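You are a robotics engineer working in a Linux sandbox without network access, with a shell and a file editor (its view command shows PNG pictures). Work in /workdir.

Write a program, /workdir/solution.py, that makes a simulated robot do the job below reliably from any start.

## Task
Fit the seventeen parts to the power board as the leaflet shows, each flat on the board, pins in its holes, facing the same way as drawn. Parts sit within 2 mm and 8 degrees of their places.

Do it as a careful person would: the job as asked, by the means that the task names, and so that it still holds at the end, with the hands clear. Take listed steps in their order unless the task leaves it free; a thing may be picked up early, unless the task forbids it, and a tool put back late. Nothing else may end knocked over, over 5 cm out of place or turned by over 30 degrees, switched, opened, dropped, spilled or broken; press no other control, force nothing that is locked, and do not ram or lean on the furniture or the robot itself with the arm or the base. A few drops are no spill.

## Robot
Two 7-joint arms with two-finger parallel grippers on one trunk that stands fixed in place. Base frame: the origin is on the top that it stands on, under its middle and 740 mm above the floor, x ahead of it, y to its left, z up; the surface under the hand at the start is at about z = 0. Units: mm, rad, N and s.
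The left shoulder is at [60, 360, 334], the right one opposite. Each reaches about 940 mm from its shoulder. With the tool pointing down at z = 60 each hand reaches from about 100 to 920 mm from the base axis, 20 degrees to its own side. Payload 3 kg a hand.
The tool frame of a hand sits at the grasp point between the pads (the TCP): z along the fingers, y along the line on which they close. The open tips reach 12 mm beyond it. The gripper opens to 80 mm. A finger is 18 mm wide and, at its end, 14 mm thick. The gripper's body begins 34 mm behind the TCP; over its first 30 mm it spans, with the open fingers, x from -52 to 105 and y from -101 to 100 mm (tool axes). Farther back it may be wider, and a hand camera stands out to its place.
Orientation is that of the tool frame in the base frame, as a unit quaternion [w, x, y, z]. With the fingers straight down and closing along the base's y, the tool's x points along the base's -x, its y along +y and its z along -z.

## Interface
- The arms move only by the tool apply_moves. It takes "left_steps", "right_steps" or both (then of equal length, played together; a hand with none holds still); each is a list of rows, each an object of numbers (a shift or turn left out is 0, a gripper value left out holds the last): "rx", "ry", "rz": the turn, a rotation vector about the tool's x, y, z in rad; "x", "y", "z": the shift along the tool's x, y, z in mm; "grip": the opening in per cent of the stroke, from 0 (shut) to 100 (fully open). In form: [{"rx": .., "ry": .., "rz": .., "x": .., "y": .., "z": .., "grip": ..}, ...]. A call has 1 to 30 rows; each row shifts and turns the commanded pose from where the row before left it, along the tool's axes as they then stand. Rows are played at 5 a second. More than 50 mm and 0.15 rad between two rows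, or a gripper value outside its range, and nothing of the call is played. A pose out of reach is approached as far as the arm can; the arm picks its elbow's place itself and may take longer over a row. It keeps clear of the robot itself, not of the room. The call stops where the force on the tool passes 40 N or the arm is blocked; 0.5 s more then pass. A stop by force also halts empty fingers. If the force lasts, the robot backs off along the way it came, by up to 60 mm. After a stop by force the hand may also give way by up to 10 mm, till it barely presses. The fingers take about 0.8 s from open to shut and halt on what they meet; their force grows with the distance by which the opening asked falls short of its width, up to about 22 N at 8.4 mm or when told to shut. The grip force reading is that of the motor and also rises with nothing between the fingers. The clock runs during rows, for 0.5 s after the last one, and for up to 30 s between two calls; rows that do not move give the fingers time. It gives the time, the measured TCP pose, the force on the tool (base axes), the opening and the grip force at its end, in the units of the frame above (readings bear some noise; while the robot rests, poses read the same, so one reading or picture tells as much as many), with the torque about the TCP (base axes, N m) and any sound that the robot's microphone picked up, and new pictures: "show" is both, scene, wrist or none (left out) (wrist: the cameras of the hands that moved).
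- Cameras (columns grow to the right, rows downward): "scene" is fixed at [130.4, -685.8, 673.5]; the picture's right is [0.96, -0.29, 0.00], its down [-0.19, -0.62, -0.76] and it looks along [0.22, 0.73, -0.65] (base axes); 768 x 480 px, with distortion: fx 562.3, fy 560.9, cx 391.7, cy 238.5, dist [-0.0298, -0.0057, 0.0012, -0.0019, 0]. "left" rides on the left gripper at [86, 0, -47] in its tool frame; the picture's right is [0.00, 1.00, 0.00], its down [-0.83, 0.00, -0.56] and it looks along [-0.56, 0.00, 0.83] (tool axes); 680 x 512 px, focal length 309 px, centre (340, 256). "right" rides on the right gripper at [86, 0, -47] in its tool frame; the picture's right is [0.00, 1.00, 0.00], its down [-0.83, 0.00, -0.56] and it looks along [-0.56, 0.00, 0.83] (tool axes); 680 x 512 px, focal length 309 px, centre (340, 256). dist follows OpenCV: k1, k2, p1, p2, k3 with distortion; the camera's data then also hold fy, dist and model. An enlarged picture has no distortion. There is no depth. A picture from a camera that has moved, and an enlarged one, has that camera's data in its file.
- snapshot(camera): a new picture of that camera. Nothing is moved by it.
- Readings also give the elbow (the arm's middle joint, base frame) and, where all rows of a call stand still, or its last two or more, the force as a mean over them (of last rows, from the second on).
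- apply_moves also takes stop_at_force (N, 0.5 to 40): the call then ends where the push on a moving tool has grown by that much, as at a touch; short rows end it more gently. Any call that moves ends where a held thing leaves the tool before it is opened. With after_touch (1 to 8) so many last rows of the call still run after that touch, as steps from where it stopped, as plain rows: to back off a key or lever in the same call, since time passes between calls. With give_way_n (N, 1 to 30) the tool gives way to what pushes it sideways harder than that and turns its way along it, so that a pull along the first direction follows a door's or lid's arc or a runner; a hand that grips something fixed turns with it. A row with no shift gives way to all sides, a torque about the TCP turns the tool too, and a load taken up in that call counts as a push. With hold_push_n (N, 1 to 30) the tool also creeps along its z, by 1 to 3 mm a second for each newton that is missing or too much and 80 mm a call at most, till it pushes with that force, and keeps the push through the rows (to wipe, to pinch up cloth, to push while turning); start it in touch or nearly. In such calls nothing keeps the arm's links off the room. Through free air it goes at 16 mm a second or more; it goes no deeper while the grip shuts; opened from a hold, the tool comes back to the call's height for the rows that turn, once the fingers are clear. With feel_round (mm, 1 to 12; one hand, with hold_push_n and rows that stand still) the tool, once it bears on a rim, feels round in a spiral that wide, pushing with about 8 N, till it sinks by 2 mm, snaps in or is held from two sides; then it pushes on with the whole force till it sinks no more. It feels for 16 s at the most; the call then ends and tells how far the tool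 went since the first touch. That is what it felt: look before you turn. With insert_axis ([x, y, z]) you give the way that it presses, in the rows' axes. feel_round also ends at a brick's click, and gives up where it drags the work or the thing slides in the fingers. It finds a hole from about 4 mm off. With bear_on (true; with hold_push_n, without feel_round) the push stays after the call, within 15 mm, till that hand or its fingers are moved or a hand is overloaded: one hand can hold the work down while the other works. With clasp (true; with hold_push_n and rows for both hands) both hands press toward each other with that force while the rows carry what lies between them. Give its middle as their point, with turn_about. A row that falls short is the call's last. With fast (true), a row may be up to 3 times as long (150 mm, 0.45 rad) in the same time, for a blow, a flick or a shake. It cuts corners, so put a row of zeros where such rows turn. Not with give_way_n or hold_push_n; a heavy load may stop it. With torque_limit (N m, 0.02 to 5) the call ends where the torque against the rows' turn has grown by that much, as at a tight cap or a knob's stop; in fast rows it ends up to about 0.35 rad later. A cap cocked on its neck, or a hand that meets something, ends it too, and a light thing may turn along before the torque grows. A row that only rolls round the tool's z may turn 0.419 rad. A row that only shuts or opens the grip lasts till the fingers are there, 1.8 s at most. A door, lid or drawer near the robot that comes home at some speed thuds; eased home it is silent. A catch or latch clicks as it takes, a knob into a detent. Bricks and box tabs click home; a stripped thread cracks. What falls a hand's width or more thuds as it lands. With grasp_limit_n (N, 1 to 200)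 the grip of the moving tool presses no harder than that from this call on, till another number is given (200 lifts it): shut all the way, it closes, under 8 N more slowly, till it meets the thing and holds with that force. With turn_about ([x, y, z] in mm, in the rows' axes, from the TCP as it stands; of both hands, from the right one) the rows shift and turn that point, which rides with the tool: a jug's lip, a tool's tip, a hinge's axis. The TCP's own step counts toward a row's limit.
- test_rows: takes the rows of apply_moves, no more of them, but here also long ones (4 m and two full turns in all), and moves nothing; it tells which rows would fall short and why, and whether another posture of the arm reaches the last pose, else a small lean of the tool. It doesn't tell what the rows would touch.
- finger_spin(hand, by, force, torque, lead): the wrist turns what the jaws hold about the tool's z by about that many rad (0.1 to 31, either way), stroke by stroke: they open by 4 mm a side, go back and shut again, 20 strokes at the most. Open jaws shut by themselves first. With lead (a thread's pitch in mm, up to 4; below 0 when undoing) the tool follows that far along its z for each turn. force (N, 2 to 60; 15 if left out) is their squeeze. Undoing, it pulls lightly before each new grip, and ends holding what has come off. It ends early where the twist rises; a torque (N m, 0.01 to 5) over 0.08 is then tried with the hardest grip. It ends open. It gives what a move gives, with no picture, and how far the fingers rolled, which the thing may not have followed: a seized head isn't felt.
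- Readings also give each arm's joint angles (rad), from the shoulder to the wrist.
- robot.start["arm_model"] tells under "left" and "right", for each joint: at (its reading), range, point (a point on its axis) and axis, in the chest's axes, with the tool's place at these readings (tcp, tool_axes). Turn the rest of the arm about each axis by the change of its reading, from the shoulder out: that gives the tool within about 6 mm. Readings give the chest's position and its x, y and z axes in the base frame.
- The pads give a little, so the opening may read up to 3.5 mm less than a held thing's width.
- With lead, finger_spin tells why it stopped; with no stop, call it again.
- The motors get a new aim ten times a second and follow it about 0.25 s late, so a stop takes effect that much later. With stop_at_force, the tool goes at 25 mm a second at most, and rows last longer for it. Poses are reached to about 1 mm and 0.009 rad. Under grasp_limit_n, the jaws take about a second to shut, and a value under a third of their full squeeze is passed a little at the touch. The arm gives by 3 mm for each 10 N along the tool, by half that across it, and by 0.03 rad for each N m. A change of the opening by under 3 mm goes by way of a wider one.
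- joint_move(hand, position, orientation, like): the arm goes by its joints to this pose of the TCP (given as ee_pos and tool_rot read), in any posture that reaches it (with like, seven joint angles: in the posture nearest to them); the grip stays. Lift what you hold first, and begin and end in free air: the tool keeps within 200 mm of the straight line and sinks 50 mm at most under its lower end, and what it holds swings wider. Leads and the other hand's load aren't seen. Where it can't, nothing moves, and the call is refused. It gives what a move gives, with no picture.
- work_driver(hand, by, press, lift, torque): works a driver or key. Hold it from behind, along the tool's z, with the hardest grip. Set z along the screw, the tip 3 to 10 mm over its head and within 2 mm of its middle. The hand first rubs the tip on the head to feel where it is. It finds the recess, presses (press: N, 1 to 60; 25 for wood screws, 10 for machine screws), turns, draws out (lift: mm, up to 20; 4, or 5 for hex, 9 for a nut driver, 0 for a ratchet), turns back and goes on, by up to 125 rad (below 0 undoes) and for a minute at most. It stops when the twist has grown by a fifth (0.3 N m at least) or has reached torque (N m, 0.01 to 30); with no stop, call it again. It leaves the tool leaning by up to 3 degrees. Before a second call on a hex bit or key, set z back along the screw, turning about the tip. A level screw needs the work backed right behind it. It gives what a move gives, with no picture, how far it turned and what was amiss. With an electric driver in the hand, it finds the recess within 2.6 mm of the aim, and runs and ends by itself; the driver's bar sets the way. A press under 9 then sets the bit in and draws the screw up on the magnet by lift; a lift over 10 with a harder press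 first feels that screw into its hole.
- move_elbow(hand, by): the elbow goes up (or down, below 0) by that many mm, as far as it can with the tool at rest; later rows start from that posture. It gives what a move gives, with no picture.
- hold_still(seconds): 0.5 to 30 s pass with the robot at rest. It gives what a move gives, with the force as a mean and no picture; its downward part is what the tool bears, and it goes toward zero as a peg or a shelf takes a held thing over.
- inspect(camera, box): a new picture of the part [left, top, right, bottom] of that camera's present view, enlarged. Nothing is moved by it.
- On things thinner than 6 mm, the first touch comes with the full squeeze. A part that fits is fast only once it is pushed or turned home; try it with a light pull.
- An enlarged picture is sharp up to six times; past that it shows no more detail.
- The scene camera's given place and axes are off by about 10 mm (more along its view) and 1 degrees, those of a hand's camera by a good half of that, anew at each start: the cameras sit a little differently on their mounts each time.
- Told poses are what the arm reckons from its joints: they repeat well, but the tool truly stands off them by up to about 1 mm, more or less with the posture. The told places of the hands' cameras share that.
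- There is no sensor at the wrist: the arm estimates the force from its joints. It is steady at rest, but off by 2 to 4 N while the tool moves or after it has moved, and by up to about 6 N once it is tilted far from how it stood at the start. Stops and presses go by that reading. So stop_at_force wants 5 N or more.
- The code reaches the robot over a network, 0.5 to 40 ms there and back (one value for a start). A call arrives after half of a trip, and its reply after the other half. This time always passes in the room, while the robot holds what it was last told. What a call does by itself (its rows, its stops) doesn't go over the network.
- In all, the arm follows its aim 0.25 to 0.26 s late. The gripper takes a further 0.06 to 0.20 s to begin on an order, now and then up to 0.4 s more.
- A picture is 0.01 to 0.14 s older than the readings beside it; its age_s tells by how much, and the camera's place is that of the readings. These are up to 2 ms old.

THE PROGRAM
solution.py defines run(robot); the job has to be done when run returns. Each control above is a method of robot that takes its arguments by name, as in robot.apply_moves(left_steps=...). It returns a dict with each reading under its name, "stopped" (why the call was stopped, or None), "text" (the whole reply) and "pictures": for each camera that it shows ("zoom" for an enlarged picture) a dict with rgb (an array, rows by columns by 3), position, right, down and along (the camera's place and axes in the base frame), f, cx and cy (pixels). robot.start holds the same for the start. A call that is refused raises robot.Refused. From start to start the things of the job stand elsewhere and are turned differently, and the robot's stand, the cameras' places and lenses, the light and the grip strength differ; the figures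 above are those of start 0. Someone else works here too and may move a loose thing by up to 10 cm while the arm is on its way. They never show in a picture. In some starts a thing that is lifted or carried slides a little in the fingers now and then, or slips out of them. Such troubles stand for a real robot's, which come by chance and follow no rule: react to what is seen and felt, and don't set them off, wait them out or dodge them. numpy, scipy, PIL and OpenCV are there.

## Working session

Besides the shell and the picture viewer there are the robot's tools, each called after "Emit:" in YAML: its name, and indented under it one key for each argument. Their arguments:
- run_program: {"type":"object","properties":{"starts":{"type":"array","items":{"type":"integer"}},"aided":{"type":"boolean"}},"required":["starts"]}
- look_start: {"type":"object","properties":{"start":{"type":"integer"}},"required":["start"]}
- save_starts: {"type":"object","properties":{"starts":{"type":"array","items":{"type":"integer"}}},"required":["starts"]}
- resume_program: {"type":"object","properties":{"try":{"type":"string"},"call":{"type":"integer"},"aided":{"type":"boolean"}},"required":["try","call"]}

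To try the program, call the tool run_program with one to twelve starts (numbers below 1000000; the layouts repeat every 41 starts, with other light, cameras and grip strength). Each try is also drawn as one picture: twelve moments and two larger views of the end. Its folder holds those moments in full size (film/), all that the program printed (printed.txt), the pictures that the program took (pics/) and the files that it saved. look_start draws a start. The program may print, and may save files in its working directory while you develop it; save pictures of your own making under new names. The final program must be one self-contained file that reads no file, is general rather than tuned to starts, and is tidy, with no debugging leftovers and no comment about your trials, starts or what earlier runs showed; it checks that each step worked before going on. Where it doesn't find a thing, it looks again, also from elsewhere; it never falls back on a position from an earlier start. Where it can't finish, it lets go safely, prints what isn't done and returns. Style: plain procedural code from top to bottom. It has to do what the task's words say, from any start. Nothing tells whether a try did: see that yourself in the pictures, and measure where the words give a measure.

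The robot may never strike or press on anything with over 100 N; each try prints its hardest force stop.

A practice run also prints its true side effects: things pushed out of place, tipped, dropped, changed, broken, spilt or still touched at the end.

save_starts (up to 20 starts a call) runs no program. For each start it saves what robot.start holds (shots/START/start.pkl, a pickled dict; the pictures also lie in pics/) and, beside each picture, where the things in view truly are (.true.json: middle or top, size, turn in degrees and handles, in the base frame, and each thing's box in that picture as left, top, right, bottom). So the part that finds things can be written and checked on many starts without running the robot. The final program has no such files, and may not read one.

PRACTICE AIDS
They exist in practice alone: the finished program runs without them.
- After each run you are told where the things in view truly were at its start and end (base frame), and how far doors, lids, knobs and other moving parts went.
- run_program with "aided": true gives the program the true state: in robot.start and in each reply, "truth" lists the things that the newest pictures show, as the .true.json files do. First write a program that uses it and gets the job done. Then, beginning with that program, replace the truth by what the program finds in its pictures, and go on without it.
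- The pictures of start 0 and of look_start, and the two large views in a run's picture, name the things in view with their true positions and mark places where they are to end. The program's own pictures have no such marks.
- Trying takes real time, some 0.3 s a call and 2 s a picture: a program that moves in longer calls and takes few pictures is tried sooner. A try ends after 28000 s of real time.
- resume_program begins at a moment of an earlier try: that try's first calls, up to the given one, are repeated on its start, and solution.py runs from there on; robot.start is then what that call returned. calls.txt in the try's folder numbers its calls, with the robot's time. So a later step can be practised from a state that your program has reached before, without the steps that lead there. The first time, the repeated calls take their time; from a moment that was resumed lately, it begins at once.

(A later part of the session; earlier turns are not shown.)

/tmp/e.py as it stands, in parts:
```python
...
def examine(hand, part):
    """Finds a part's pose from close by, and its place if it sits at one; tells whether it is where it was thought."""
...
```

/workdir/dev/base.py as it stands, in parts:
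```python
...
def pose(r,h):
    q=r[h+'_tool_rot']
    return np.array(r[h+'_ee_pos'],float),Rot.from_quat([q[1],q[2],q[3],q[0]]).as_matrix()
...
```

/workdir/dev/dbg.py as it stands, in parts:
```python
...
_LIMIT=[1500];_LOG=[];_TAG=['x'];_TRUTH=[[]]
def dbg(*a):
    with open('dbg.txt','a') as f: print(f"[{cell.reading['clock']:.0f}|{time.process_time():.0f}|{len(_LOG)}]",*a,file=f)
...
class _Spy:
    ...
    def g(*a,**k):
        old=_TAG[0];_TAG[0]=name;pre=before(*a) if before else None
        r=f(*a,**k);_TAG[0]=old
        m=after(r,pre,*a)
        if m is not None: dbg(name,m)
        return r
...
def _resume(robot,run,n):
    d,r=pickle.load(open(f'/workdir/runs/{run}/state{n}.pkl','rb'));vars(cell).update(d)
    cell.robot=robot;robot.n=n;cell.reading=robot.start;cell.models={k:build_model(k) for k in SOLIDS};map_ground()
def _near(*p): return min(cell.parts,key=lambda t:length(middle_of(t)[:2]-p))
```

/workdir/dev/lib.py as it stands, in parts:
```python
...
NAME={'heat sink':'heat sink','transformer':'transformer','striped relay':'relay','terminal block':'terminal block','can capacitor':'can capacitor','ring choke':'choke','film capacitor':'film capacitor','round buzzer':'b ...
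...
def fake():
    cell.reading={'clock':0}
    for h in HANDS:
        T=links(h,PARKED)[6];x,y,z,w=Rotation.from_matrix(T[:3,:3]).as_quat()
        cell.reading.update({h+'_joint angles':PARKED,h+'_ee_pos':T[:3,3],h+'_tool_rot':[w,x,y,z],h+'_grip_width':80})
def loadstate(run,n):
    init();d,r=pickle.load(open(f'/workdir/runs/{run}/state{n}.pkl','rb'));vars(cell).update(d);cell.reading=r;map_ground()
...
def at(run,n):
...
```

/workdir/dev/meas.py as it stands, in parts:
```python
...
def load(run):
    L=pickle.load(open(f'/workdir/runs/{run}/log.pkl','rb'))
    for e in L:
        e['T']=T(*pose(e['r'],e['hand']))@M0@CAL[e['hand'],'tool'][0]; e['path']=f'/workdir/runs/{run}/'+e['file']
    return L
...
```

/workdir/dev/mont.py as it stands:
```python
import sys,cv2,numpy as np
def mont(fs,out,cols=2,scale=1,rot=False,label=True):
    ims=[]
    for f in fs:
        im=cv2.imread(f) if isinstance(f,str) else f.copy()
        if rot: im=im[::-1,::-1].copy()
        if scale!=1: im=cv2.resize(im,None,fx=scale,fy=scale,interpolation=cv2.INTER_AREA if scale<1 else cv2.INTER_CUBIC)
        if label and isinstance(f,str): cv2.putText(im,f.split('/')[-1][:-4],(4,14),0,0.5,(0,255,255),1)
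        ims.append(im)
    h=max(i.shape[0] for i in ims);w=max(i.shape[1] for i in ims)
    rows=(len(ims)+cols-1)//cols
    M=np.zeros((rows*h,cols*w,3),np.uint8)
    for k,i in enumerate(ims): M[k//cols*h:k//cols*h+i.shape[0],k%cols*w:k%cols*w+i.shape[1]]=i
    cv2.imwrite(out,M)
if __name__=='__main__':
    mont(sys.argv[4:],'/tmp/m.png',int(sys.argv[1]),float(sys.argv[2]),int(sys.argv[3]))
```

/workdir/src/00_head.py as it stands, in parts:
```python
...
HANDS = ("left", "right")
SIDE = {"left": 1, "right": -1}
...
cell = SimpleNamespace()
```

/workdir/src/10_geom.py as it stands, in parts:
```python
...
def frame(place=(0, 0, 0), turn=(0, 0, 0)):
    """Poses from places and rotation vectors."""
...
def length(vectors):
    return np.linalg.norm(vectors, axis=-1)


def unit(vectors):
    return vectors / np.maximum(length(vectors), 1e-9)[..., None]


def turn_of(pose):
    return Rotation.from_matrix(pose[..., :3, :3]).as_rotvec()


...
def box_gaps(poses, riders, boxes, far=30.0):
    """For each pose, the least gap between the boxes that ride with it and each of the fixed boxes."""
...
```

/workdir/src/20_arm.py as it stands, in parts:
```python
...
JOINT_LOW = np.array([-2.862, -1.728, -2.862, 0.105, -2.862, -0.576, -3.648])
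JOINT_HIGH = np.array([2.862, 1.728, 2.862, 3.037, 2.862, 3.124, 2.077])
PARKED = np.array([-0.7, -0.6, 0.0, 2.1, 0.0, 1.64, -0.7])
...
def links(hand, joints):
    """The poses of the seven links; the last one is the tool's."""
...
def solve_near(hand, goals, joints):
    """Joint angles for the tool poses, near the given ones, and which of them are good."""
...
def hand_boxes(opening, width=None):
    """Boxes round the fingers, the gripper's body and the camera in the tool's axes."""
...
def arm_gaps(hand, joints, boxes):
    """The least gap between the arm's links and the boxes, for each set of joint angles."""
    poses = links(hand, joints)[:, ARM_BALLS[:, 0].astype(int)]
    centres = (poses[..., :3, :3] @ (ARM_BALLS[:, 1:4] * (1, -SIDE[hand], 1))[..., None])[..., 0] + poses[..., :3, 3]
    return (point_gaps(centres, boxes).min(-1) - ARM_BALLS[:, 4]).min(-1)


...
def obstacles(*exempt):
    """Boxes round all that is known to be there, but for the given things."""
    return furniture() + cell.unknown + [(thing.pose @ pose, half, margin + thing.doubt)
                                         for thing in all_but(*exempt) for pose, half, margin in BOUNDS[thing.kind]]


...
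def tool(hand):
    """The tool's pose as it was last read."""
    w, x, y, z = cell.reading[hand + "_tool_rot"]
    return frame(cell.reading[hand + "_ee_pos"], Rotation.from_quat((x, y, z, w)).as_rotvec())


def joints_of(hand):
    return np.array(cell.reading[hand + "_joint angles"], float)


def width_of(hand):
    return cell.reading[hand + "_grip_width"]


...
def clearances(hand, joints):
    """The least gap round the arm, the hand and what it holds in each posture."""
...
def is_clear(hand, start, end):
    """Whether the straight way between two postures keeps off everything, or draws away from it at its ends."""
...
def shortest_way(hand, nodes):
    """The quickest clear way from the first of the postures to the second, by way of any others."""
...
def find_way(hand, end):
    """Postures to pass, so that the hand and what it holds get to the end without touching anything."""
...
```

```bash
cd /workdir; cat dev/dbg.py; cat dev/lib.py; cat dev/lg.sh; cat dev/mk.sh; cat dev/t6.py
```

```text
# ---- development layer
import pickle, time, os
np.set_printoptions(suppress=True, precision=1, linewidth=170)
cv2.setNumThreads(1)
class _Stop(BaseException): pass
_LIMIT=[1500];_LOG=[];_TAG=['x'];_TRUTH=[[]]
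def dbg(*a):
    with open('dbg.txt','a') as f: print(f"[{cell.reading['clock']:.0f}|{time.process_time():.0f}|{len(_LOG)}]",*a,file=f)
_take=take_picture
def take_picture(hand,point=None,span=0.0):
    p=_take(hand,point,span);n=len(_LOG);p.number=n
    cv2.imwrite(f'v{n:03d}.png',p.rgb[:,:,::-1],[cv2.IMWRITE_PNG_COMPRESSION,1])
    _LOG.append(dict(tag=_TAG[0],hand=hand,cam=dict(f=p.focal,cx=p.centre[0]+.5,cy=p.centre[1]+.5),file=f'v{n:03d}.png',tool=p.tool,width=p.opening,point=point,span=span,truth=_TRUTH[0],clock=cell.reading['clock'],load=cell.load[hand] and (cell.load[hand].kind,cell.load[hand].in_hand.copy()),fixtures=[t.pose.copy() for t in cell.fixtures],
        parts=[SimpleNamespace(kind=t.kind,pose=t.pose.copy(),doubt=t.doubt) for t in cell.parts if t is not cell.load[hand]]))
    _save()
    return p
def _save():
    pickle.dump(_LOG,open('log.pkl','wb'))
    pickle.dump({k:getattr(cell,k) for k in('mounts','tints','boards','fixtures','wall','unknown')},open('cell.pkl','wb'))
class _Spy:
    def __init__(s,r): s.r=r;s.Refused=r.Refused;s.start=r.start;s.n=0
    def __getattr__(s,name):
        def f(**k):
            s.n+=1
            if cell.reading['clock']>_LIMIT[0]: raise _Stop()
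            try: r=getattr(s.r,name)(**k)
            except s.Refused as e:
                dbg('REFUSED',s.n,name,str(e)[:60],k.get('hand'),'hand' in k and np.round(joints_of(k['hand']),2).tolist(),np.round(k.get('like',0),2).tolist(),np.round(k.get('position',0)).tolist());raise
            if r.get('truth'): _TRUTH[0]=r['truth']
            if r.get('stopped') and 'stop_at_force' not in k: dbg('STOPPED',s.n,name,str(r['stopped'])[:200])
            return r
        return f
_settle=settle
def settle(hand,goal):
    ok=_settle(hand,goal)
    if not ok and not cell.reading['stopped']: dbg('SHORT',cell.robot.n,hand,np.round(apart(tool(hand),goal),2).tolist(),goal[:3,3],np.round(joints_of(hand),2).tolist(),[l[:200] for l in cell.reading['text'].split('\n') if not l.startswith(('left','right','chest','clock','stops so'))])
    return ok
def pdesc(p):
    if p is None: return 'None'
    k=p.way.held@p.grasp;t=np.degrees(np.arctan2(p.grasp[2,0],-p.grasp[2,2]))
    return f"{p.target.plate.kind.upper() if p.target else 'lay%d'%moves_left(p.rest.up[2])} c{p.cost:.1f} w{p.way.width:.0f}/{p.way.span:.0f} t{np.degrees(np.arcsin(k[2,0])):.0f},{np.degrees(np.arcsin(k[2,1])):.0f}"+(f">{t+np.degrees(p.lean):.0f} l{np.degrees(p.lean):.0f}" if p.target else f">{np.degrees(p.rest.tilt):.0f}")
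#--
def _d(t,pose=None):
    pose=t.pose if pose is None else pose
    return f"{t.kind[:6]}{apply(pose,MIDDLES[t.kind]).round().astype(int).tolist()}t{np.degrees(np.arccos(np.clip(pose[2,2],-1,1))):.0f}y{np.degrees(np.arctan2(pose[1,0],pose[0,0])):.0f}"
def _delta(kind,a,b): return np.r_[apply(a,MIDDLES[kind])-apply(b,MIDDLES[kind]),np.degrees(turn_of(a@inverse(b)))].round(1).tolist()
def _wrap(name,after,before=None):
    f=globals()[name]
    def g(*a,**k):
        old=_TAG[0];_TAG[0]=name;pre=before(*a) if before else None
        r=f(*a,**k);_TAG[0]=old
        m=after(r,pre,*a)
        if m is not None: dbg(name,m)
        return r
    globals()[name]=g
_FIT=[None];_Q=[]
_wrap('fit_part',lambda r,p,*a:_FIT.__setitem__(0,r))
_wrap('quality_of',lambda r,p,*a:_Q.append(round(float(r),2)))
_wrap('survey',lambda r,p:f"{len(cell.parts)} missing {[k for k in PINS if missing(k)]} weak {[(_d(t),round(float(t.quality),2)) for t in cell.parts if t.quality<.3]}")
_wrap('look_again',lambda r,p,pt,*a:f"{pt.round()} {len(cell.parts)} new {[_d(t) for t in cell.parts if not any(t is o for o in p)]}",lambda *a:list(cell.parts))
_wrap('examine',lambda r,p,h,t:f"{r} {h[0]} {_d(t)} q{_FIT[0].quality:.2f} l{_FIT[0].lead:.0f} moved {np.round(mismatch(t.kind,t.pose,p)*np.array([1,57.3])).tolist()} {_err(t.kind,t.pose)}",lambda h,t:t.pose.copy())
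_wrap('pick_up',lambda r,p,h,t,pl:f"{r} #{p} {pdesc(pl)} q{_Q} w{width_of(h)}",lambda *a:(_Q.clear(),cell.robot.n)[1])
_NAME={'heat sink':'heat sink','transformer':'transformer','striped relay':'relay','terminal block':'terminal block','can capacitor':'can capacitor','ring choke':'choke','film capacitor':'film capacitor','round buzzer':'buzzer','wide white socket':'white socket','small red socket':'red socket'}
def _err(kind,pose):
    c=apply(pose,[0,0,(SIZES[kind][2]-4.5)/2]);T=[t for t in _TRUTH[0] if _NAME.get(t['name'])==kind and 'centre' in t]
    if not T: return ''
    t=min(T,key=lambda t:length(c-t['centre']));per=360 if kind in POLAR_KINDS else 180
    return f"ERR{(c-t['centre']).round(1).tolist()}t{np.degrees(np.arccos(np.clip(pose[2,2],-1,1)))-t.get('tilt',0):.0f}y{(np.degrees(np.arctan2(pose[1,0],pose[0,0]))-t.get('yaw',0)+per/2)%per-per/2:.0f}"
_wrap('measure_hold',lambda r,p,h:f"{_Q} {_delta(cell.load[h].kind,cell.load[h].in_hand,p)} {_err(cell.load[h].kind,tool(h)@cell.load[h].in_hand)}",lambda h:(_Q.clear(),cell.load[h].in_hand.copy())[1])
_wrap('fit_holes',lambda r,p,pic,pl,sl:f"{r[1]} {(r[0]-pl.pose)[:3,3]}" if sl[0]==1 else None)
_wrap('plan_end',lambda r,p,h,pl:pdesc(r))
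_wrap('touch_down',lambda r,p,h,g,*a:f"{(tool(h)-g)[:3,3]} F{cell.reading[h+'_contact_force']} {'stop' if 'the force' in str(cell.reading['stopped']) else cell.reading['stopped'] or ''}" if cell.reading['stopped'] or a==(1,) else None)
_wrap('feel_for_holes',lambda r,p,h:f"{(tool(h)-p)[:3,3]} F{cell.reading[h+'_contact_force']} {str(cell.reading['stopped'] or '')[30:70]}",lambda h:tool(h))
_wrap('press_home',lambda r,p,h,pl,s:f"{(tool(h)-p)[:3,3]} F{cell.reading[h+'_contact_force']} w{width_of(h)}",lambda h,*a:tool(h))
_wrap('set_down',lambda r,p,h,pl:f"{r} {_d(p)}",lambda h,pl:cell.load[h])
_wrap('pried',lambda r,p,t,T,w:f'lift {r[1]:.1f} a{np.degrees(apart(T,r[0])[1]):.0f}' if _TAG[0]=='lift_out' else None)
_wrap('find_pad',lambda r,p,h,pad:f"{h[0]} {pad.pose[1,3]:.0f} {_delta('pad',pad.pose,p)}" if apart(pad.pose,p)[0]>4 else 'LOST' if apart(pad.pose,p)[0]==0 else None,lambda h,pad:pad.pose.copy())
_wrap('holes_seen',lambda r,p,h,pad:pad and r)
_wrap('lift_out',lambda r,p,*a:None if r else 'FAILED')
_wrap('check_board',lambda r,p:f'{open_places()}')
_wrap('insert',lambda r,p,h,pl:'FAILED' if r is None else None)
_wrap('low_way',lambda r,p,h,e:'NONE' if r is None else None)
def _state(part,place):
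    d={k:v for k,v in vars(cell).items() if k not in('robot','models','ground','reading')}
    for t in cell.parts: t.views=[]
    pickle.dump((d,cell.reading|{'pictures':{}}),open(f'state{cell.robot.n}.pkl','wb'));dbg('-- move',cell.robot.n,_d(part))
_wrap('move_part',lambda r,p,t,pl:None if r else 'NO PLAN',_state)
_wrap('is_seated',lambda r,p,k,s,v:f"{r} {_Q} {_err(k,s)}",lambda *a:_Q.clear())
_wrap('fill',lambda r,p,pl:f"==== {r} {pl}")
_wrap('find_way',lambda r,p,h,e:None if r is not None else f"NONE {h} {np.round(joints_of(h),2).tolist()} {np.round(e,2).tolist()} {tool(h)[:3,3]} {links(h,e)[6,:3,3]}")
_run=run
def run(robot):
    try: _run(_Spy(robot))
    except _Stop: print('limit')
    print(round(cell.reading['clock']),round(time.process_time()),len(_LOG))

def _resume(robot,run,n):
    d,r=pickle.load(open(f'/workdir/runs/{run}/state{n}.pkl','rb'));vars(cell).update(d)
    cell.robot=robot;robot.n=n;cell.reading=robot.start;cell.models={k:build_model(k) for k in SOLIDS};map_ground()
def _near(*p): return min(cell.parts,key=lambda t:length(middle_of(t)[:2]-p))
import glob,sys,os,pickle,time,json
os.environ.setdefault('OMP_NUM_THREADS','1');os.environ.setdefault('OPENBLAS_NUM_THREADS','1')
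for _f in sorted(glob.glob('/workdir/src/*.py')): exec(compile(open(_f).read(),_f,'exec'))
cv2.setNumThreads(1)
sys.path.insert(0,'/workdir/dev')
from mont import mont
np.set_printoptions(suppress=True,precision=2,linewidth=170)
def init():
    cell.wall=610;cell.barred={h:[] for h in HANDS};cell.refuted=[];cell.tried=[];cell.fixtures=[];cell.parts=[];cell.unknown=[];cell.load={h:None for h in HANDS}
    cell.mounts={h:CAMERA_MOUNT for h in HANDS};cell.tints={h:np.ones(3)*100 for h in HANDS}
    if not hasattr(cell,'models'): cell.models={k:build_model(k) for k in SOLIDS}
    cell.random=np.random.default_rng(0);map_ground()
def loadpics(run):
    out=[]
    for e in pickle.load(open(f'/workdir/runs/{run}/log.pkl','rb')):
        if e['hand'] not in HANDS: continue
        if 'r' in e: cell.reading=e['r'];e['tool']=tool(e['hand']);e['width']=width_of(e['hand'])
        c=e['cam']
        out.append(SimpleNamespace(hand=e['hand'],tool=e['tool'],opening=e['width'],focal=c['f'],centre=np.array([c['cx'],c['cy']])-.5,rgb=cv2.imread(f'/workdir/runs/{run}/'+e['file'])[:,:,::-1].copy(),tag=e['tag'],file=e['file'],e=e))
    return out
def overlay(pic,things,point=None,reach=32,size=340,color=(255,0,255),bright=1.0):
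    im=np.clip(pic.rgb[:,:,::-1]*bright,0,255).astype(np.uint8).copy();z=1;lo=np.zeros(2)
    if point is not None:
        s=pic.focal/apply(inverse(camera_of(pic)),point)[2];z=size/(2*reach*s);lo=pixels(pic,point)-reach*s
        im=cv2.warpAffine(im,np.array([[z,0,-lo[0]*z],[0,z,-lo[1]*z]]),(size,size),flags=cv2.INTER_CUBIC)
    for t in things:
        e=outline(cell.models[t.kind],apply(inverse(t.pose),camera_of(pic)[:3,3]))
        uv=np.round((pixels(pic,apply(t.pose,e[:,:3]))-lo)*z).astype(int)
        ok=(uv>=0).all(1)&(uv[:,0]<im.shape[1])&(uv[:,1]<im.shape[0]);im[uv[ok,1],uv[ok,0]]=color
    return im[::-1,::-1].copy()
def desc(t):
    c=apply(t.pose,[0,0,(SIZES[t.kind][2]-4.5)/2*(t.kind in PINS)])
    return f"{t.kind[:8]:8s} {np.round(c,1)} yaw {np.degrees(np.arctan2(t.pose[1,0],t.pose[0,0])):.1f} tilt {np.degrees(np.arccos(np.clip(t.pose[2,2],-1,1))):.1f}"+(f" s {t.score:.0f} q {t.quality:.2f} lead {t.lead:.0f}" if hasattr(t,'lead') else '')
def label(im,s):
    cv2.putText(im,s,(3,12),0,0.4,(0,255,255),1);return im
NAME={'heat sink':'heat sink','transformer':'transformer','striped relay':'relay','terminal block':'terminal block','can capacitor':'can capacitor','ring choke':'choke','film capacitor':'film capacitor','round buzzer':'buzzer','wide white socket':'white socket','small red socket':'red socket'}
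RUNS={s:f'{"009" if s in(4,9,11) else "010"}_start{s}' for s in range(12)}
def loadrun(run):
    init()
    for k,v in pickle.load(open(f'/workdir/runs/{run}/cell.pkl','rb')).items(): setattr(cell,k,v)
    if not hasattr(cell.fixtures[0],'holes'):
        cell.fixtures[0].holes=holes_for(PLACES)
        for p in cell.fixtures[1:3]: p.pose=p.pose@frame((0,0,18),(0,0,-np.pi/2));p.holes=np.zeros((0,3))
        cell.boards={h:SimpleNamespace(kind='board',pose=b,holes=holes_for(PLACES)) for h,b in cell.boards.items()}
    cell.unknown=cell.unknown[:1];map_ground();return loadpics(run)
def errs(f,t):
    c=apply(f.pose,[0,0,(SIZES[f.kind][2]-4.5)/2]);d=c-t['centre']
    tilt=np.degrees(np.arccos(np.clip(f.pose[2,2],-1,1)))-t.get('tilt',0)
    per=360 if f.kind in POLAR_KINDS else 180
    y=(np.degrees(np.arctan2(f.pose[1,0],f.pose[0,0]))-t['yaw']+per/2)%per-per/2
    return d,tilt,(0 if f.kind=='buzzer' or abs(f.pose[2,0])>.9 else y)
def fake():
    cell.reading={'clock':0}
    for h in HANDS:
        T=links(h,PARKED)[6];x,y,z,w=Rotation.from_matrix(T[:3,:3]).as_quat()
        cell.reading.update({h+'_joint angles':PARKED,h+'_ee_pos':T[:3,3],h+'_tool_rot':[w,x,y,z],h+'_grip_width':80})
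def loadstate(run,n):
    init();d,r=pickle.load(open(f'/workdir/runs/{run}/state{n}.pkl','rb'));vars(cell).update(d);cell.reading=r;map_ground()
_s=open('/workdir/dev/dbg.py').read();exec(_s[_s.index('def pdesc'):].split('\n#--')[0])
def near(p): return min(cell.parts,key=lambda t:length(middle_of(t)[:2]-p[:2]))
def at(run,n):
    "picture n of a run with the known things of that moment"
    if getattr(at,'run',None)!=run:
        init()
        for k,v in pickle.load(open(f'/workdir/runs/{run}/cell.pkl','rb')).items(): setattr(cell,k,v)
        at.run=run;at.L=pickle.load(open(f'/workdir/runs/{run}/log.pkl','rb'));map_ground()
    e=at.L[n];c=e['cam'];cell.parts=list(e['parts'])
    if any(np.abs(f.pose-p).max()>.01 for f,p in zip(cell.fixtures,e['fixtures'])):
        for f,p in zip(cell.fixtures,e['fixtures']): f.pose=p
        map_ground()
    return SimpleNamespace(hand=e['hand'],tool=e['tool'],opening=e['width'],focal=c['f'],centre=np.array([c['cx'],c['cy']])-.5,rgb=cv2.imread(f'/workdir/runs/{run}/'+e['file'])[:,:,::-1].copy(),tag=e['tag'],e=e)
def fit_pad_holes(pad, pictures):
    """Finds which kit's holes a pad has and just where they lie, from the picture that shows it best."""
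    picture = min(pictures, key=lambda picture: length(pixels(picture, pad.pose[:3, 3]) - (340, 256)))
    kits = [SimpleNamespace(kind="pad", pose=pad.pose, holes=holes_for(kit)) for kit in KITS]
    poses, counts = zip(*[fit_holes(picture, kit, (3, 3, 0.1, 1e-4, 1e-4, 0.03)) for kit in kits])
    if max(counts) > 5:
        pad.pose, pad.holes = poses[np.argmax(counts)], kits[np.argmax(counts)].holes

#!/bin/bash
# lg.sh run [from-time] [to-time] [exclude]
awk -F'[][|]' -v a=${2:-0} -v b=${3:-99999} '$2>=a&&$2<=b' /workdir/runs/$1/dbg.txt | sed -e 's/, /,/g' -e 's/|[0-9]*|/|/' -e 's/it found no way there; nothing moved//' -e 's/; the commanded.*//' -e 's/  */ /g' | grep -v -E "${4:-measure_hold|examine True|plan_end|fit_holes|is_seated True}" | cut -c1-${5:-170}
#!/bin/bash
cd /workdir; cat src/*.py > solution.py; [ "$1" = final ] || cat dev/dbg.py $1 >> solution.py; python3 -c "import ast;ast.parse(open('solution.py').read())"; wc -l solution.py
exec(open('/workdir/dev/lib.py').read())
_s=open('/workdir/dev/dbg.py').read();exec(_s[_s.index('def pdesc'):].split('\n#--')[0])
from multiprocessing import Pool
def one(s):
    loadrun(RUNS[s]);cell.fixtures,cell.parts=pickle.load(open(f'/tmp/parts{s}.pkl','rb'));map_ground();fake();out=[]
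    for f in cell.parts: f.laid=False;cell.tried=[];f.place=None
    for pl in PLACES:
        f=[f for f in cell.parts if f.kind==pl[0] and not f.place][0];t0=time.time();r=[];bc=99
        for h in hands_for(middle_of(f)):
            p=plan_move(h,f,pl);r.append(h[0]+' '+pdesc(p));bc=min(bc,p.cost-7*max(moves_left(f.pose[2,2])-2,0) if p else 99)
            ideal=p is not None and ((p.target.plate.kind=='pad') if p.target else moves_left(p.rest.up[2]))<moves_left(f.pose[2,2])
            if ideal: break
        out.append((s,ideal,p,f"{s} {f.kind[:8]:8s} {middle_of(f).round()} t{np.degrees(np.arccos(f.pose[2,2])):.0f} {r} {time.time()-t0:.1f}s",time.time()-t0,bc))
        f.pose=seat_of('left',pl);f.place=pl
    return out
S=[int(a) for a in sys.argv[2:]] or range(12)
R=sum(Pool(2).map(one,S,1),[])
for r in R:
    if sys.argv[1]=='all' or sys.argv[1]=='bad' and not r[1] or r[5]>21: print(r[3])
print(len(R),sum(r[1] for r in R),np.mean([r[4] for r in R]))
```

```bash
cd /workdir; cat > /tmp/w1.py <<'E'
exec(open('/workdir/dev/lib.py').read())
import re
def case(run,pic,hand,a,b,load=False):
    p=at(run,pic);fake()
    cell.reading[hand+'_joint angles']=np.array(a);cell.reading[hand+'_grip_width']=p.opening
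    cell.load={h:None for h in HANDS}
    if load and p.e['load']:
        cell.load[hand]=SimpleNamespace(kind=p.e['load'][0],in_hand=p.e['load'][1])
    return p
C=[]
for f in sorted(glob.glob('/workdir/runs/02[0-2]_*/dbg.txt')):
    run=f.split('/')[-2];seen=set()
    for l in open(f):
        m=re.match(r'\[(\d+)\|\d+\|(\d+)\] find_way NONE (\w+) (\[.*?\]) (\[.*?\]) (.*)',l)
        if m:
            C.append((run,int(m[1]),int(m[2])-1,m[3],eval(m[4]),eval(m[5]),m[6]))
print(len(C))
pickle.dump(C,open('/tmp/noway.pkl','wb'))
for c in C:
    if abs(c[4][4])<1.6 and abs(c[5][4])<1.6: print(c)
E
python3 /tmp/w1.py | cut -c1-220
```

```text
54
('022_start0', 519, 110, 'left', [0.1, 0.9, 0.86, 1.94, 0.05, 0.74, 1.23], [-0.46, -0.79, 2.24, 2.94, 0.88, -0.15, 1.01], '[ 354.6 -161.5   76.4] [252.9  85.7  78. ]')
('022_start0', 538, 115, 'left', [-0.42, -0.78, 2.22, 2.95, 0.87, -0.13, 1.04], [-0.71, -0.35, 1.07, 2.65, 0.46, 1.02, -0.02], '[247.7  85.9  78.4] [387.  233.5 181.7]')
('022_start0', 538, 115, 'left', [-0.42, -0.78, 2.22, 2.95, 0.87, -0.13, 1.04], [-0.93, -0.31, 1.49, 2.55, 0.0, 1.14, -0.57], '[247.7  85.9  78.4] [375.1 224.5 172.5]')
('022_start0', 538, 115, 'left', [-0.42, -0.78, 2.22, 2.95, 0.87, -0.13, 1.04], [-1.39, -0.16, 0.99, 2.61, 0.49, 1.19, 0.28], '[247.7  85.9  78.4] [377.6 439.5 172.5]')
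('022_start0', 538, 115, 'left', [-0.42, -0.78, 2.22, 2.95, 0.87, -0.13, 1.04], [-1.51, 0.34, 1.27, 2.46, 0.13, 0.99, 0.76], '[247.7  85.9  78.4] [458.8 384.9 153.3]')
('022_start0', 538, 115, 'left', [-0.42, -0.78, 2.22, 2.95, 0.87, -0.13, 1.04], [-0.08, -0.65, 0.67, 2.61, 0.36, 1.4, -0.22], '[247.7  85.9  78.4] [305.4 166.3 296.5]')
('022_start0', 538, 115, 'left', [-0.42, -0.78, 2.22, 2.95, 0.87, -0.13, 1.04], [0.02, -0.39, 0.61, 2.52, 0.22, 1.55, -0.07], '[247.7  85.9  78.4] [285.6 170.1 276.7]')
('022_start0', 538, 115, 'left', [-0.42, -0.78, 2.22, 2.95, 0.87, -0.13, 1.04], [-0.88, 0.06, 0.95, 2.1, 0.0, 1.6, 0.08], '[247.7  85.9  78.4] [478.  330.8 291.1]')
('022_start0', 538, 115, 'left', [-0.42, -0.78, 2.22, 2.95, 0.87, -0.13, 1.04], [-0.71, -0.33, 0.6, 2.43, 0.0, 1.22, -0.68], '[247.7  85.9  78.4] [452.8 419.8 297.8]')
('022_start0', 538, 115, 'left', [-0.42, -0.78, 2.22, 2.95, 0.87, -0.13, 1.04], [-0.77, 0.26, 1.15, 2.08, 0.0, 1.5, 0.44], '[247.7  85.9  78.4] [467.9 184.3 262.3]')
('022_start0', 538, 115, 'left', [-0.42, -0.78, 2.22, 2.95, 0.87, -0.13, 1.04], [-0.52, -0.6, 0.75, 2.57, 0.45, 1.08, 0.96], '[247.7  85.9  78.4] [438.5 250.4 306.3]')
('022_start0', 538, 115, 'left', [-0.42, -0.78, 2.22, 2.95, 0.87, -0.13, 1.04], [-1.27, 0.09, 1.29, 2.5, -0.37, 1.19, -0.24], '[247.7  85.9  78.4] [411.3 393.7 163.5]')
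('022_start0', 538, 115, 'left', [-0.42, -0.78, 2.22, 2.95, 0.87, -0.13, 1.04], [-1.12, -0.49, 0.57, 2.61, 0.17, 1.56, -0.21], '[247.7  85.9  78.4] [288.1 493.5 277.6]')
('022_start0', 538, 115, 'left', [-0.42, -0.78, 2.22, 2.95, 0.87, -0.13, 1.04], [-1.16, -0.54, 0.86, 2.5, 0.71, 1.25, 0.86], '[247.7  85.9  78.4] [462.8 408.2 296.5]')
('022_start0', 538, 115, 'left', [-0.42, -0.78, 2.22, 2.95, 0.87, -0.13, 1.04], [-0.91, -0.53, 1.46, 2.32, 0.0, 1.17, -1.12], '[247.7  85.9  78.4] [459.1 177.8 263.2]')
('022_start0', 538, 115, 'left', [-0.42, -0.78, 2.22, 2.95, 0.87, -0.13, 1.04], [-0.42, -0.61, 0.6, 2.54, 0.2, 1.41, -0.53], '[247.7  85.9  78.4] [379.7 292.5 327. ]')
('022_start0', 538, 115, 'left', [-0.42, -0.78, 2.22, 2.95, 0.87, -0.13, 1.04], [-0.25, -0.65, 1.12, 2.61, 0.0, 0.99, -1.36], '[247.7  85.9  78.4] [362.2 126.2 263.2]')
('022_start0', 538, 115, 'left', [-0.42, -0.78, 2.22, 2.95, 0.87, -0.13, 1.04], [-0.77, -0.64, 0.59, 2.55, 0.4, 1.47, 0.09], '[247.7  85.9  78.4] [381.8 369.3 327. ]')
('022_start0', 538, 115, 'left', [-0.42, -0.78, 2.22, 2.95, 0.87, -0.13, 1.04], [-0.6, -0.99, 0.9, 2.71, 0.75, 1.29, 1.85], '[247.7  85.9  78.4] [373.4 234.  292.8]')
('022_start0', 538, 115, 'left', [-0.42, -0.78, 2.22, 2.95, 0.87, -0.13, 1.04], [0.16, -0.87, 0.36, 2.78, 0.0, 1.31, -1.19], '[247.7  85.9  78.4] [312.2 256.  327. ]')
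('022_start4', 1202, 233, 'right', [0.65, 1.09, 0.6, 1.3, 0.01, 1.66, 0.68], [-0.11, 0.05, 1.32, 2.83, -0.29, 0.69, -3.24], '[258.  186.2  75.4] [166.5 -97.   81.4]')
('022_start4', 1202, 234, 'right', [0.65, 1.09, 0.6, 1.3, 0.01, 1.66, 0.68], [-0.11, 0.05, 1.32, 2.83, -0.29, 0.69, -3.24], '[258.  186.2  75.4] [166.4 -96.8  81.4]')
('022_start4', 1598, 291, 'right', [0.43, -0.04, 0.99, 2.96, -0.11, 0.8, -3.21], [0.47, 0.73, 0.71, 1.98, 0.0, 0.55, -1.55], '[ 106.1 -174.8   71.9] [268.1 225.3  87. ]')
('022_start4', 1598, 292, 'right', [0.43, -0.04, 0.99, 2.96, -0.11, 0.8, -3.21], [1.46, 0.48, -0.3, 2.22, -0.9, 0.2, 1.59], '[ 106.1 -174.8   71.9] [273.2 184.4  86.9]')
('022_start4', 1598, 293, 'right', [0.43, -0.04, 0.99, 2.96, -0.11, 0.8, -3.21], [0.35, 0.6, 0.75, 2.32, 0.0, 0.14, -1.1], '[ 106.1 -174.8   71.9] [267.9 166.4  86.9]')
('022_start4', 1598, 294, 'right', [0.43, -0.04, 0.99, 2.96, -0.11, 0.8, -3.21], [0.44, 0.65, 0.68, 2.02, 0.0, 0.8, -2.05], '[ 106.1 -174.8   71.9] [265.7 163.4  87. ]')
('022_start4', 1598, 295, 'right', [0.43, -0.04, 0.99, 2.96, -0.11, 0.8, -3.21], [1.46, 0.55, -0.24, 2.22, -0.31, -0.04, 0.58], '[ 106.1 -174.8   71.9] [253.3 226.4  87. ]')
('022_start4', 1598, 296, 'right', [0.43, -0.04, 0.99, 2.96, -0.11, 0.8, -3.21], [0.59, 0.64, 0.64, 2.18, 0.0, 0.16, -0.98], '[ 106.1 -174.8   71.9] [229.7 227.5  87. ]')
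('022_start4', 1663, 301, 'left', [0.07, 0.97, 1.33, 2.4, -1.29, 0.98, -1.38], [-0.12, -1.17, 2.08, 2.24, 1.04, 0.41, -2.39], '[  99.3 -102.8   96.7] [   4.  -181.5   57.1]')
('022_start4', 1673, 302, 'left', [0.28, 0.79, 0.93, 2.24, -1.05, 0.4, -3.29], [-0.12, -1.17, 2.08, 2.24, 1.04, 0.42, -2.39], '[ 173.3 -182.4   74.8] [   4.  -181.6   57.1]')
('022_start4', 1682, 303, 'left', [0.31, 0.52, 0.98, 2.39, -0.82, 0.6, 1.92], [-0.12, -1.18, 2.08, 2.24, 1.04, 0.42, -2.38], '[ 151.6 -116.5   95.6] [   4.  -181.9   57.1]')
('022_start4', 1919, 349, 'left', [0.28, 0.07, 0.48, 2.95, 0.16, 0.72, 0.09], [0.84, -1.55, 2.02, 2.96, 1.42, 1.56, -1.4], '[187.8 210.6  53.9] [ 68.7 187.5  52.9]')
('022_start4', 1926, 351, 'left', [-0.16, -0.04, 1.32, 2.72, 0.46, 0.99, 0.26], [0.84, -1.55, 2.01, 2.96, 1.42, 1.57, 1.74], '[135.6  72.1 118.3] [ 68.  186.7  54.6]')
```

```bash
cd /workdir; cat > /tmp/w2.py <<'E'
exec(open('/workdir/dev/lib.py').read())
C=pickle.load(open('/tmp/noway.pkl','rb'))
def case(c):
    run,t,pic,hand,a,b,_=c
    p=at(run,pic);fake()
    cell.reading[hand+'_joint angles']=np.array(a);cell.reading[hand+'_grip_width']=p.opening
    cell.load={h:None for h in HANDS}
    if p.e['load'] and p.hand==hand:
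        cell.load[hand]=SimpleNamespace(kind=p.e['load'][0],in_hand=p.e['load'][1])
    return hand,np.array(a),np.array(b)
if __name__=='__main__':
  seen=set()
  for c in C:
    if (c[0],c[1]) in seen or abs(c[4][4])>1.6 or abs(c[5][4])>1.6: continue
    seen.add((c[0],c[1]))
    hand,a,b=case(c)
    ends=np.array([a,b]);poses=links(hand,ends)[:,6]
    outward = unit((poses[:, :3, 3] - (60, 360 * SIDE[hand], 0)) * (1, 1, 0))
    lifts = [frame(outward * out + (0, 0, up)) @ poses for out, up in ((0, 70), (0, 200), (60, 50), (160, 200))]
    lifted, good = solve_near(hand, np.concatenate(lifts), np.tile(ends, (len(lifts), 1)))
    print(c[:4],clearances(hand,ends),good.reshape(-1,2).T.astype(int).tolist(),clearances(hand,lifted).reshape(-1,2).T.round().tolist(),find_way(hand,b) is not None)
    for e in ends:
        B=obstacles();g=box_gaps(links(hand,e[None])[:,6],hand_boxes(width_of(hand)),B)[0];print('   ',g.argmin(),g.min().round(),arm_gaps(hand,e[None],B).round(),[i for i in range(len(B)) if arm_gaps(hand,e[None],[B[i]])[0]<35])
E
python3 /tmp/w2.py | cut -c1-220
```

```text
('022_start0', 519, 110, 'left') [30. 30.] [[1, 1, 1, 1], [0, 0, 1, 1]] [[30.0, 30.0, 30.0, 30.0], [23.0, 12.0, -19.0, -51.0]] False
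    0 30.0 [60.] []
    0 30.0 [34.] [4]
('022_start0', 538, 115, 'left') [23.14 30.  ] [[0, 0, 1, 1], [1, 1, 1, 1]] [[21.0, 14.0, -16.0, -59.0], [30.0, 30.0, 30.0, 30.0]] False
    38 23.0 [33.] [4, 9]
    0 30.0 [55.] []
('022_start4', 1202, 233, 'right') [19.95 17.17] [[1, 1, 1, 0], [0, 0, 1, 1]] [[30.0, 30.0, 30.0, 30.0], [-13.0, -24.0, -5.0, 25.0]] False
    28 20.0 [55.] []
    3 17.0 [33.] [4]
('022_start4', 1598, 291, 'right') [14.62 30.  ] [[1, 0, 1, 1], [1, 1, 1, 1]] [[15.0, 4.0, -22.0, -54.0], [30.0, 30.0, 30.0, 30.0]] False
    37 20.0 [23.] [4]
    0 30.0 [58.] []
('022_start4', 1663, 301, 'left') [22.36 19.12] [[1, 1, 1, 1], [1, 1, 1, 1]] [[14.0, -1.0, -46.0, -132.0], [5.0, 5.0, -55.0, -115.0]] True
    0 30.0 [19.] [4]
    4 19.0 [26.] [3, 4]
('022_start4', 1673, 302, 'left') [21.75 18.18] [[1, 1, 1, 1], [1, 1, 1, 1]] [[-8.0, -7.0, -35.0, -56.0], [5.0, 6.0, -54.0, -115.0]] True
    14 22.0 [59.] []
    4 18.0 [26.] [3, 4]
('022_start4', 1682, 303, 'left') [30.   17.75] [[1, 1, 1, 1], [1, 1, 1, 1]] [[5.0, 4.0, -42.0, -58.0], [7.0, 4.0, -51.0, -118.0]] True
    0 30.0 [32.] [4]
    4 18.0 [25.] [3, 4]
('022_start4', 1919, 349, 'left') [20.2   5.74] [[1, 1, 1, 1], [0, 0, 0, 0]] [[-3.0, -3.0, 30.0, 30.0], [-5.0, -27.0, -34.0, -80.0]] False
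    25 20.0 [39.] []
    8 6.0 [22.] [4, 9]
('022_start4', 1926, 351, 'left') [24.59  7.83] [[1, 1, 1, 1], [0, 0, 0, 0]] [[1.0, 13.0, 30.0, 30.0], [4.0, -25.0, -34.0, -84.0]] False
    3 25.0 [47.] []
    8 8.0 [21.] [4, 9]
```

```bash
cd /workdir; cat > /tmp/w3.py <<'E'
exec(open('/tmp/w2.py').read().split("if __name__")[0])
def explored(hand, ends):
    trees = [[[end]] for end in ends]
    low, high = np.maximum(np.min([*ends, PARKED], 0) - 0.6, JOINT_LOW + 0.05), np.minimum(np.max([*ends, PARKED], 0) + 0.6, JOINT_HIGH - 0.05)
    least=min(*clearances(hand,ends),16)-2
    for turn in range(1500):
        own, other = sorted(trees,key=len)
        aim = cell.random.uniform(low, high)
        route = min(own, key=lambda route: length(route[-1] - aim))
        step = route[-1] + 0.3 * unit(aim - route[-1])
        if clearances(hand, [step])[0] > least and is_clear(hand, route[-1], step):
            own.append(route + [step])
            meeting = min(other, key=lambda route: length(route[-1] - step))
            if is_clear(hand, step, meeting[-1]):
                return own[-1][1:] + meeting[1:],turn
    return [],turn
seen=set()
for c in C:
    if (c[0],c[1]) in seen: continue
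    seen.add((c[0],c[1]))
    hand,a,b=case(c);ends=np.array([a,b]);t0=time.time()
    n,turn=explored(hand,ends);w=n and shortest_way(hand,np.array([*ends,*n]))
    print(c[:4],links(hand,ends)[:,3,:3,3].round().tolist(),ends[:,4],turn,len(n),w and len(w),f'{time.time()-t0:.1f}s')
E
python3 /tmp/w3.py | cut -c1-220; for r in 022_start0:470:490 022_start1:770:790 022_start1:1330:1360; do IFS=: read a b c <<< $r; echo $r; dev/lg.sh $a $b $c XXX 260; done
```

```text
('022_start0', 465, 99, 'left') [[158.0, 336.0, 645.0], [211.0, 468.0, 602.0]] [-0.23  2.12] 43 9 3 0.1s
('022_start0', 519, 110, 'left') [[333.0, 270.0, 488.0], [-145.0, 186.0, 520.0]] [0.05 0.88] 388 7 3 0.4s
('022_start0', 538, 115, 'left') [[-149.0, 195.0, 524.0], [53.0, 259.0, 644.0]] [0.87 0.46] 27 4 3 0.0s
('022_start0', 686, 144, 'left') [[130.0, 254.0, 635.0], [249.0, 320.0, 597.0]] [-0.    2.07] 6 3 3 0.0s
('022_start0', 687, 144, 'left') [[130.0, 254.0, 635.0], [236.0, 414.0, 604.0]] [-0.    1.99] 3 4 3 0.0s
('022_start0', 721, 155, 'left') [[176.0, 291.0, 632.0], [234.0, 408.0, 606.0]] [-0.    1.94] 16 11 2 0.1s
('022_start0', 790, 174, 'left') [[135.0, 303.0, 647.0], [246.0, 384.0, 602.0]] [-0.    2.08] 6 4 4 0.0s
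('022_start1', 159, 40, 'right') [[149.0, -326.0, 646.0], [263.0, -275.0, 576.0]] [0.3  2.71] 13 4 3 0.0s
('022_start1', 384, 81, 'left') [[161.0, 517.0, 602.0], [106.0, 135.0, 566.0]] [2.26 0.99] 165 24 4 0.5s
('022_start1', 485, 99, 'left') [[141.0, 309.0, 646.0], [268.0, 300.0, 579.0]] [0.07 2.03] 3 2 3 0.0s
('022_start1', 506, 103, 'left') [[197.0, 210.0, 589.0], [179.0, 141.0, 544.0]] [-2.68 -0.08] 38 14 3 0.1s
('022_start1', 866, 178, 'left') [[131.0, 164.0, 585.0], [231.0, 111.0, 457.0]] [ 2.6 -0.3] 34 11 2 0.1s
('022_start1', 1902, 351, 'left') [[166.0, 526.0, 595.0], [229.0, 406.0, 609.0]] [-0.03  2.13] 13 6 4 0.1s
('022_start1', 1933, 358, 'left') [[172.0, 236.0, 615.0], [212.0, 439.0, 612.0]] [-2.21  2.05] 36 13 5 0.2s
('022_start2', 842, 187, 'right') [[136.0, -666.0, 420.0], [181.0, -166.0, 567.0]] [ 1.92 -0.2 ] 16 11 5 0.2s
('022_start3', 254, 53, 'right') [[170.0, -297.0, 635.0], [119.0, -662.0, 442.0]] [-0.34  2.41] 19 7 4 0.1s
('022_start3', 863, 172, 'left') [[201.0, 268.0, 614.0], [186.0, 282.0, 625.0]] [2.25 0.  ] 2 3 2 0.0s
('022_start4', 220, 48, 'left') [[92.0, 289.0, 651.0], [-236.0, 238.0, 399.0]] [ 0.07 -2.05] 30 10 3 0.1s
('022_start4', 293, 62, 'right') [[184.0, -370.0, 636.0], [166.0, -188.0, 590.0]] [0.01 2.57] 30 7 4 0.1s
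('022_start4', 301, 65, 'right') [[68.0, -284.0, 652.0], [164.0, -190.0, 593.0]] [0.44 2.53] 4 4 3 0.0s
('022_start4', 1202, 233, 'right') [[280.0, -134.0, 420.0], [105.0, -285.0, 649.0]] [ 0.01 -0.29] 271 4 3 0.4s
('022_start4', 1598, 291, 'right') [[61.0, -284.0, 652.0], [265.0, -196.0, 528.0]] [-0.11  0.  ] 1499 0 [] 1.5s
('022_start4', 1663, 301, 'left') [[326.0, 261.0, 496.0], [-236.0, 252.0, 420.0]] [-1.29  1.04] 1499 0 [] 2.7s
('022_start4', 1673, 302, 'left') [[291.0, 225.0, 521.0], [-236.0, 252.0, 420.0]] [-1.05  1.04] 1499 0 [] 3.2s
('022_start4', 1682, 303, 'left') [[227.0, 235.0, 585.0], [-237.0, 252.0, 417.0]] [-0.82  1.04] 1499 0 [] 3.1s
('022_start4', 1919, 349, 'left') [[141.0, 297.0, 644.0], [-207.0, 546.0, 305.0]] [0.16 1.42] 333 26 4 1.0s
('022_start4', 1926, 351, 'left') [[80.0, 282.0, 651.0], [-207.0, 546.0, 305.0]] [0.46 1.42] 1290 30 7 3.4s
('022_start4', 2182, 398, 'left') [[162.0, 331.0, 643.0], [234.0, 318.0, 607.0]] [0.22 2.  ] 33 9 3 0.1s
022_start0:470:490
[472|103] examine True l termin[233,240,7]t89y-13 q0.69 l61 moved [1.0,2.0] ERR[-0.1,1.5,-0.1]t-1y-0
[486|104] pick_up True #369 lay2 c18.4 w23/23 t-16,-0>-15 q[0.67] w22.3
[486|105] measure_hold [] [-0.3,0.4,-0.1,-0.1,-0.0,0.0] ERR[-0.5,-0.1,0.2]t-1y-0
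[486|105] plan_end lay2 c14.2 w23/23 t-15,-1>-15
[486|105] low_way NONE
[486|105] REFUSED 381 joint_move left [0.48,0.38,0.63,2.76,2.16,-0.48,0.27] [1.65,0.06,-0.56,2.21,-0.28,0.77,1.25] [339.0,-125.0,272.0]
[486|105] REFUSED 382 joint_move left [0.48,0.38,0.63,2.76,2.16,-0.48,0.27] [1.06,0.22,0.04,2.49,0.94,0.14,0.76] [330.0,-74.0,129.0]
[486|105] STOPPED 383 joint_move stopped (left hand): the force on the tool passed its limit at 40 N (the readings are from after the stop)
[487|105] set_down False termin[233,240,7]t89y-13
[488|106] measure_hold [] [0.3,-0.0,1.6,0.0,1.7,-0.1] ERR[-0.9,0.2,-0.1]t-2y0
[488|106] plan_end lay2 c14.2 w22/22 t-17,-0>-17
[489|106] REFUSED 387 joint_move left [0.4,0.31,0.68,2.67,2.13,-0.45,0.1] [0.7,0.14,0.43,2.82,1.42,-0.12,0.78] [289.0,104.0,80.0]
022_start1:770:790
[781|166] REFUSED 625 joint_move left [-2.22,-0.84,-0.23,1.85,1.99,2.74,-1.78] [-1.32,-0.51,-0.21,2.04,2.19,1.93,-1.38] [207.0,656.0,893.0]
[787|166] STOPPED 629 joint_move stopped (left hand): the force on the tool passed its limit at 40 N (the readings are from after the stop)
[790|166] pick_up False #620 lay2 c20.0 w29/29 t-27,0>-26 q[] w36.9
[790|166] -- move 629 relay[187,227,8]t90y-92
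022_start1:1330:1360
[1330|272] pick_up True #1024 BOARD c2.0 w22/22 t0,0>-0 l0 q[0.58] w21.3
[1330|273] measure_hold [] [-0.1,0.0,0.3,-0.1,0.7,0.1] ERR[-0.0,0.5,-0.7]t1y1
[1330|273] plan_end BOARD c0.7 w22/22 t-1,-0>-1 l0
[1332|274] fit_holes 6 [ 1.3 -0.3 -0.5]
[1332|275] measure_hold [] [-0.2,-0.0,0.1,-0.0,0.0,0.1] ERR[0.5,-0.3,-1.1]t0y1
[1337|275] touch_down [ 0.2 -0. 1.8] F[0.5,1.5,2.7] 
[1337|276] measure_hold [] [0.0,-0.0,0.0,-0.0,0.1,0.1] ERR[0.5,0.0,-0.7]t0y0
[1339|276] press_home [0. 0. 0.] F[0.7,0.9,1.1] w21.3
[1341|277] is_seated True [0.76,0.29] ERR[0.4,0.0,-1.3]t0y1
[1341|277] fill ==== True ('can capacitor',97,9)
[1341|277] -- move 1046 can ca[380,-99,11]t90y102
[1348|279] STOPPED 1052 joint_move stopped (left hand): the force on the tool passed its limit at 40 N (the readings are from after the stop)
[1350|279] STOPPED 1053 joint_move stopped (left hand): the force on the tool passed its limit at 40 N (the readings are from after the stop)
[1359|282] examine True l can ca[372,-112,11]t90y94 q0.77 l9 moved [16.0,54.0] ERR[-0.7,0.4,-0.2]t0y-0
```

```bash
cd /workdir; grep -n -E "^ *(104[5-9]|105[0-5])\b" runs/022_start1/calls.txt | cut -c1-420; python3 - <<'E'
exec(open('/workdir/dev/lib.py').read())
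for n in (277,278,279,280):
    p=at('022_start1',n);print(n,p.tag,p.hand,p.tool[:3,3],p.tool[:3,2],p.opening,p.e['clock'])
E
```

```text
1045:1045 1364.7 s apply_moves
1046:1046 1366.3 s apply_moves
1047:1047 1367.4 s apply_moves
1048:1048 1368.3 s apply_moves
1049:1049 1369.3 s apply_moves
1050:1050 1369.3 s inspect
1051:1051 1370.7 s joint_move
1052:1052 1371.8 s joint_move
1053:1053 1372.7 s apply_moves
1054:1054 1374.2 s apply_moves
1055:1055 1375.2 s apply_moves
277 find_pad left [241.4 -94.1 196. ] [-0. -0. -1.] 26.3 1343.7
278 examine left [377.7 -98.8  95.3] [-0. -0. -1.] 26.3 1345.3
279 examine left [ 457.6 -138.6   86.3] [-0.09  0.27 -0.96] 26.3 1352.4
280 examine left [318.2 -94.6  85.4] [ 0. -0. -1.] 26.3 1355.2
```

```bash
cd /workdir; awk '$2>1340 && $2<1356' runs/022_start1/calls.txt | tr '\n' ';'; echo; sed -n 1,200p src/30_models.py | grep -n -i -E "leaflet|BOUNDS" ; python3 - <<'E'
exec(open('/workdir/dev/lib.py').read())
loadstate('022_start1',1046)
for f in cell.fixtures: print(f.kind,f.pose[:3,3],np.degrees(turn_of(f.pose)))
print([ (t['name'],t.get('centre'),t.get('size')) for t in at('022_start1',278).e['truth'] if t['name'] not in NAME])
ims=[at('022_start1',n).rgb[::-1,::-1,::-1] for n in (277,278,279)]
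cv2.imwrite('/tmp/m.png',cv2.resize(np.hstack(ims),None,fx=.6,fy=.6))
E
```

```text
1027 1341.3 s apply_moves;1028 1341.4 s inspect;1029 1343.7 s joint_move;1030 1343.8 s inspect;1031 1345.3 s joint_move;1032 1345.4 s inspect;1033 1348.4 s joint_move;1034 1349.7 s joint_move;1035 1350.8 s joint_move;1036 1352.4 s joint_move;1037 1352.4 s inspect;1038 1355.2 s joint_move;1039 1355.3 s inspect;
32:LEAFLET_LEAN = spin(1, 31 * DEGREE)
33:LEAFLET_DRAWINGS = [(90, 190, 202, 247), (-22, 67, 197, 250), (-202, -122, 205, 242), (70, 157, 97, 137),
59:    "leaflet": [(paint, apply(LEAFLET_LEAN, corners)) for paint, corners in [block("paper", (0, 1), 424, (3, 305))]
60:                + [block("drawing", (-0.2, 0.5), span[:2], span[2:]) for span in LEAFLET_DRAWINGS]],
69:BOUNDS = {kind: [(frame(MIDDLES[kind]), SIZES[kind] / 2, 0.0)] for kind in PINS}
70:BOUNDS["board"] = [box((-142, 142), (-80, 80), (-24, -12)), box((-126, 126), (-72, 72), (-12, 0))] + [
73:BOUNDS["pad"] = [box((-83, 83), (-79.5, 79.5), (-18, -8)), box((-80, 80), (-76.5, 76.5), (-18, 0))]
74:BOUNDS["leaflet"] = [box((0, 3), (-212, 212), (0, 305), LEAFLET_LEAN), box((0, 190), (-212, 212), (0, 2))]
board [264.61  69.86  23.29] [ -0.09  -0.14 -90.24]
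pad [264.88 332.51  17.94] [  0.    -0.   -90.17]
pad [ 264.23 -192.38   17.97] [  0.     0.   -90.29]
leaflet [427.22 148.53  -0.  ] [-0.   -0.   -0.75]
[]
```

View /tmp/m.png

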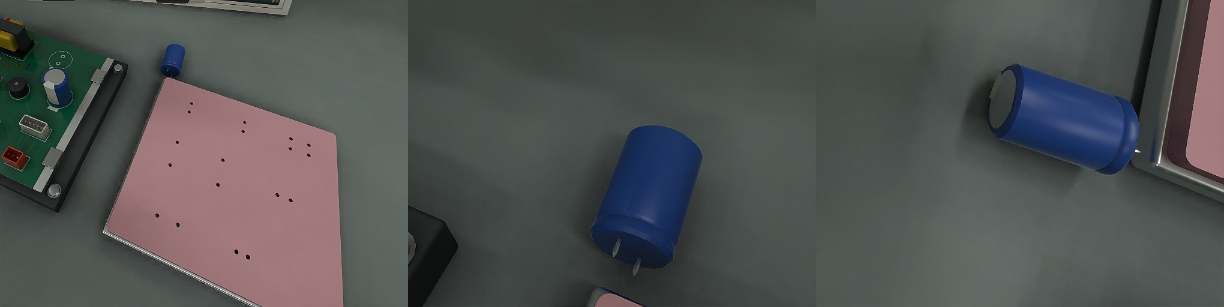

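```bash
cd /workdir; cat > /tmp/x.py <<'E'
_sw=swing_to
def swing_to(hand,end):
    a=joints_of(hand);t=cell.reading['clock'];r=_sw(hand,end)
    sh=np.linspace(0,1,9)[:,None];J=a+sh*(end-a)
    print('swing',r,np.round(a,2).tolist(),np.round(end,2).tolist(),'got',np.round(joints_of(hand),2).tolist(),tool(hand)[:3,3],cell.reading[hand+'_contact_force'],round(cell.reading['clock']-t,1),clearances(hand,J).round(),links(hand,J)[:,6,2,3].round())
    return r
def _run(robot):
    _resume(robot,'022_start1',1046);_LIMIT[0]=1400
    examine('left',_near(380,-99))
E
dev/mk.sh /tmp/x.py
```

```text
2142 solution.py
```

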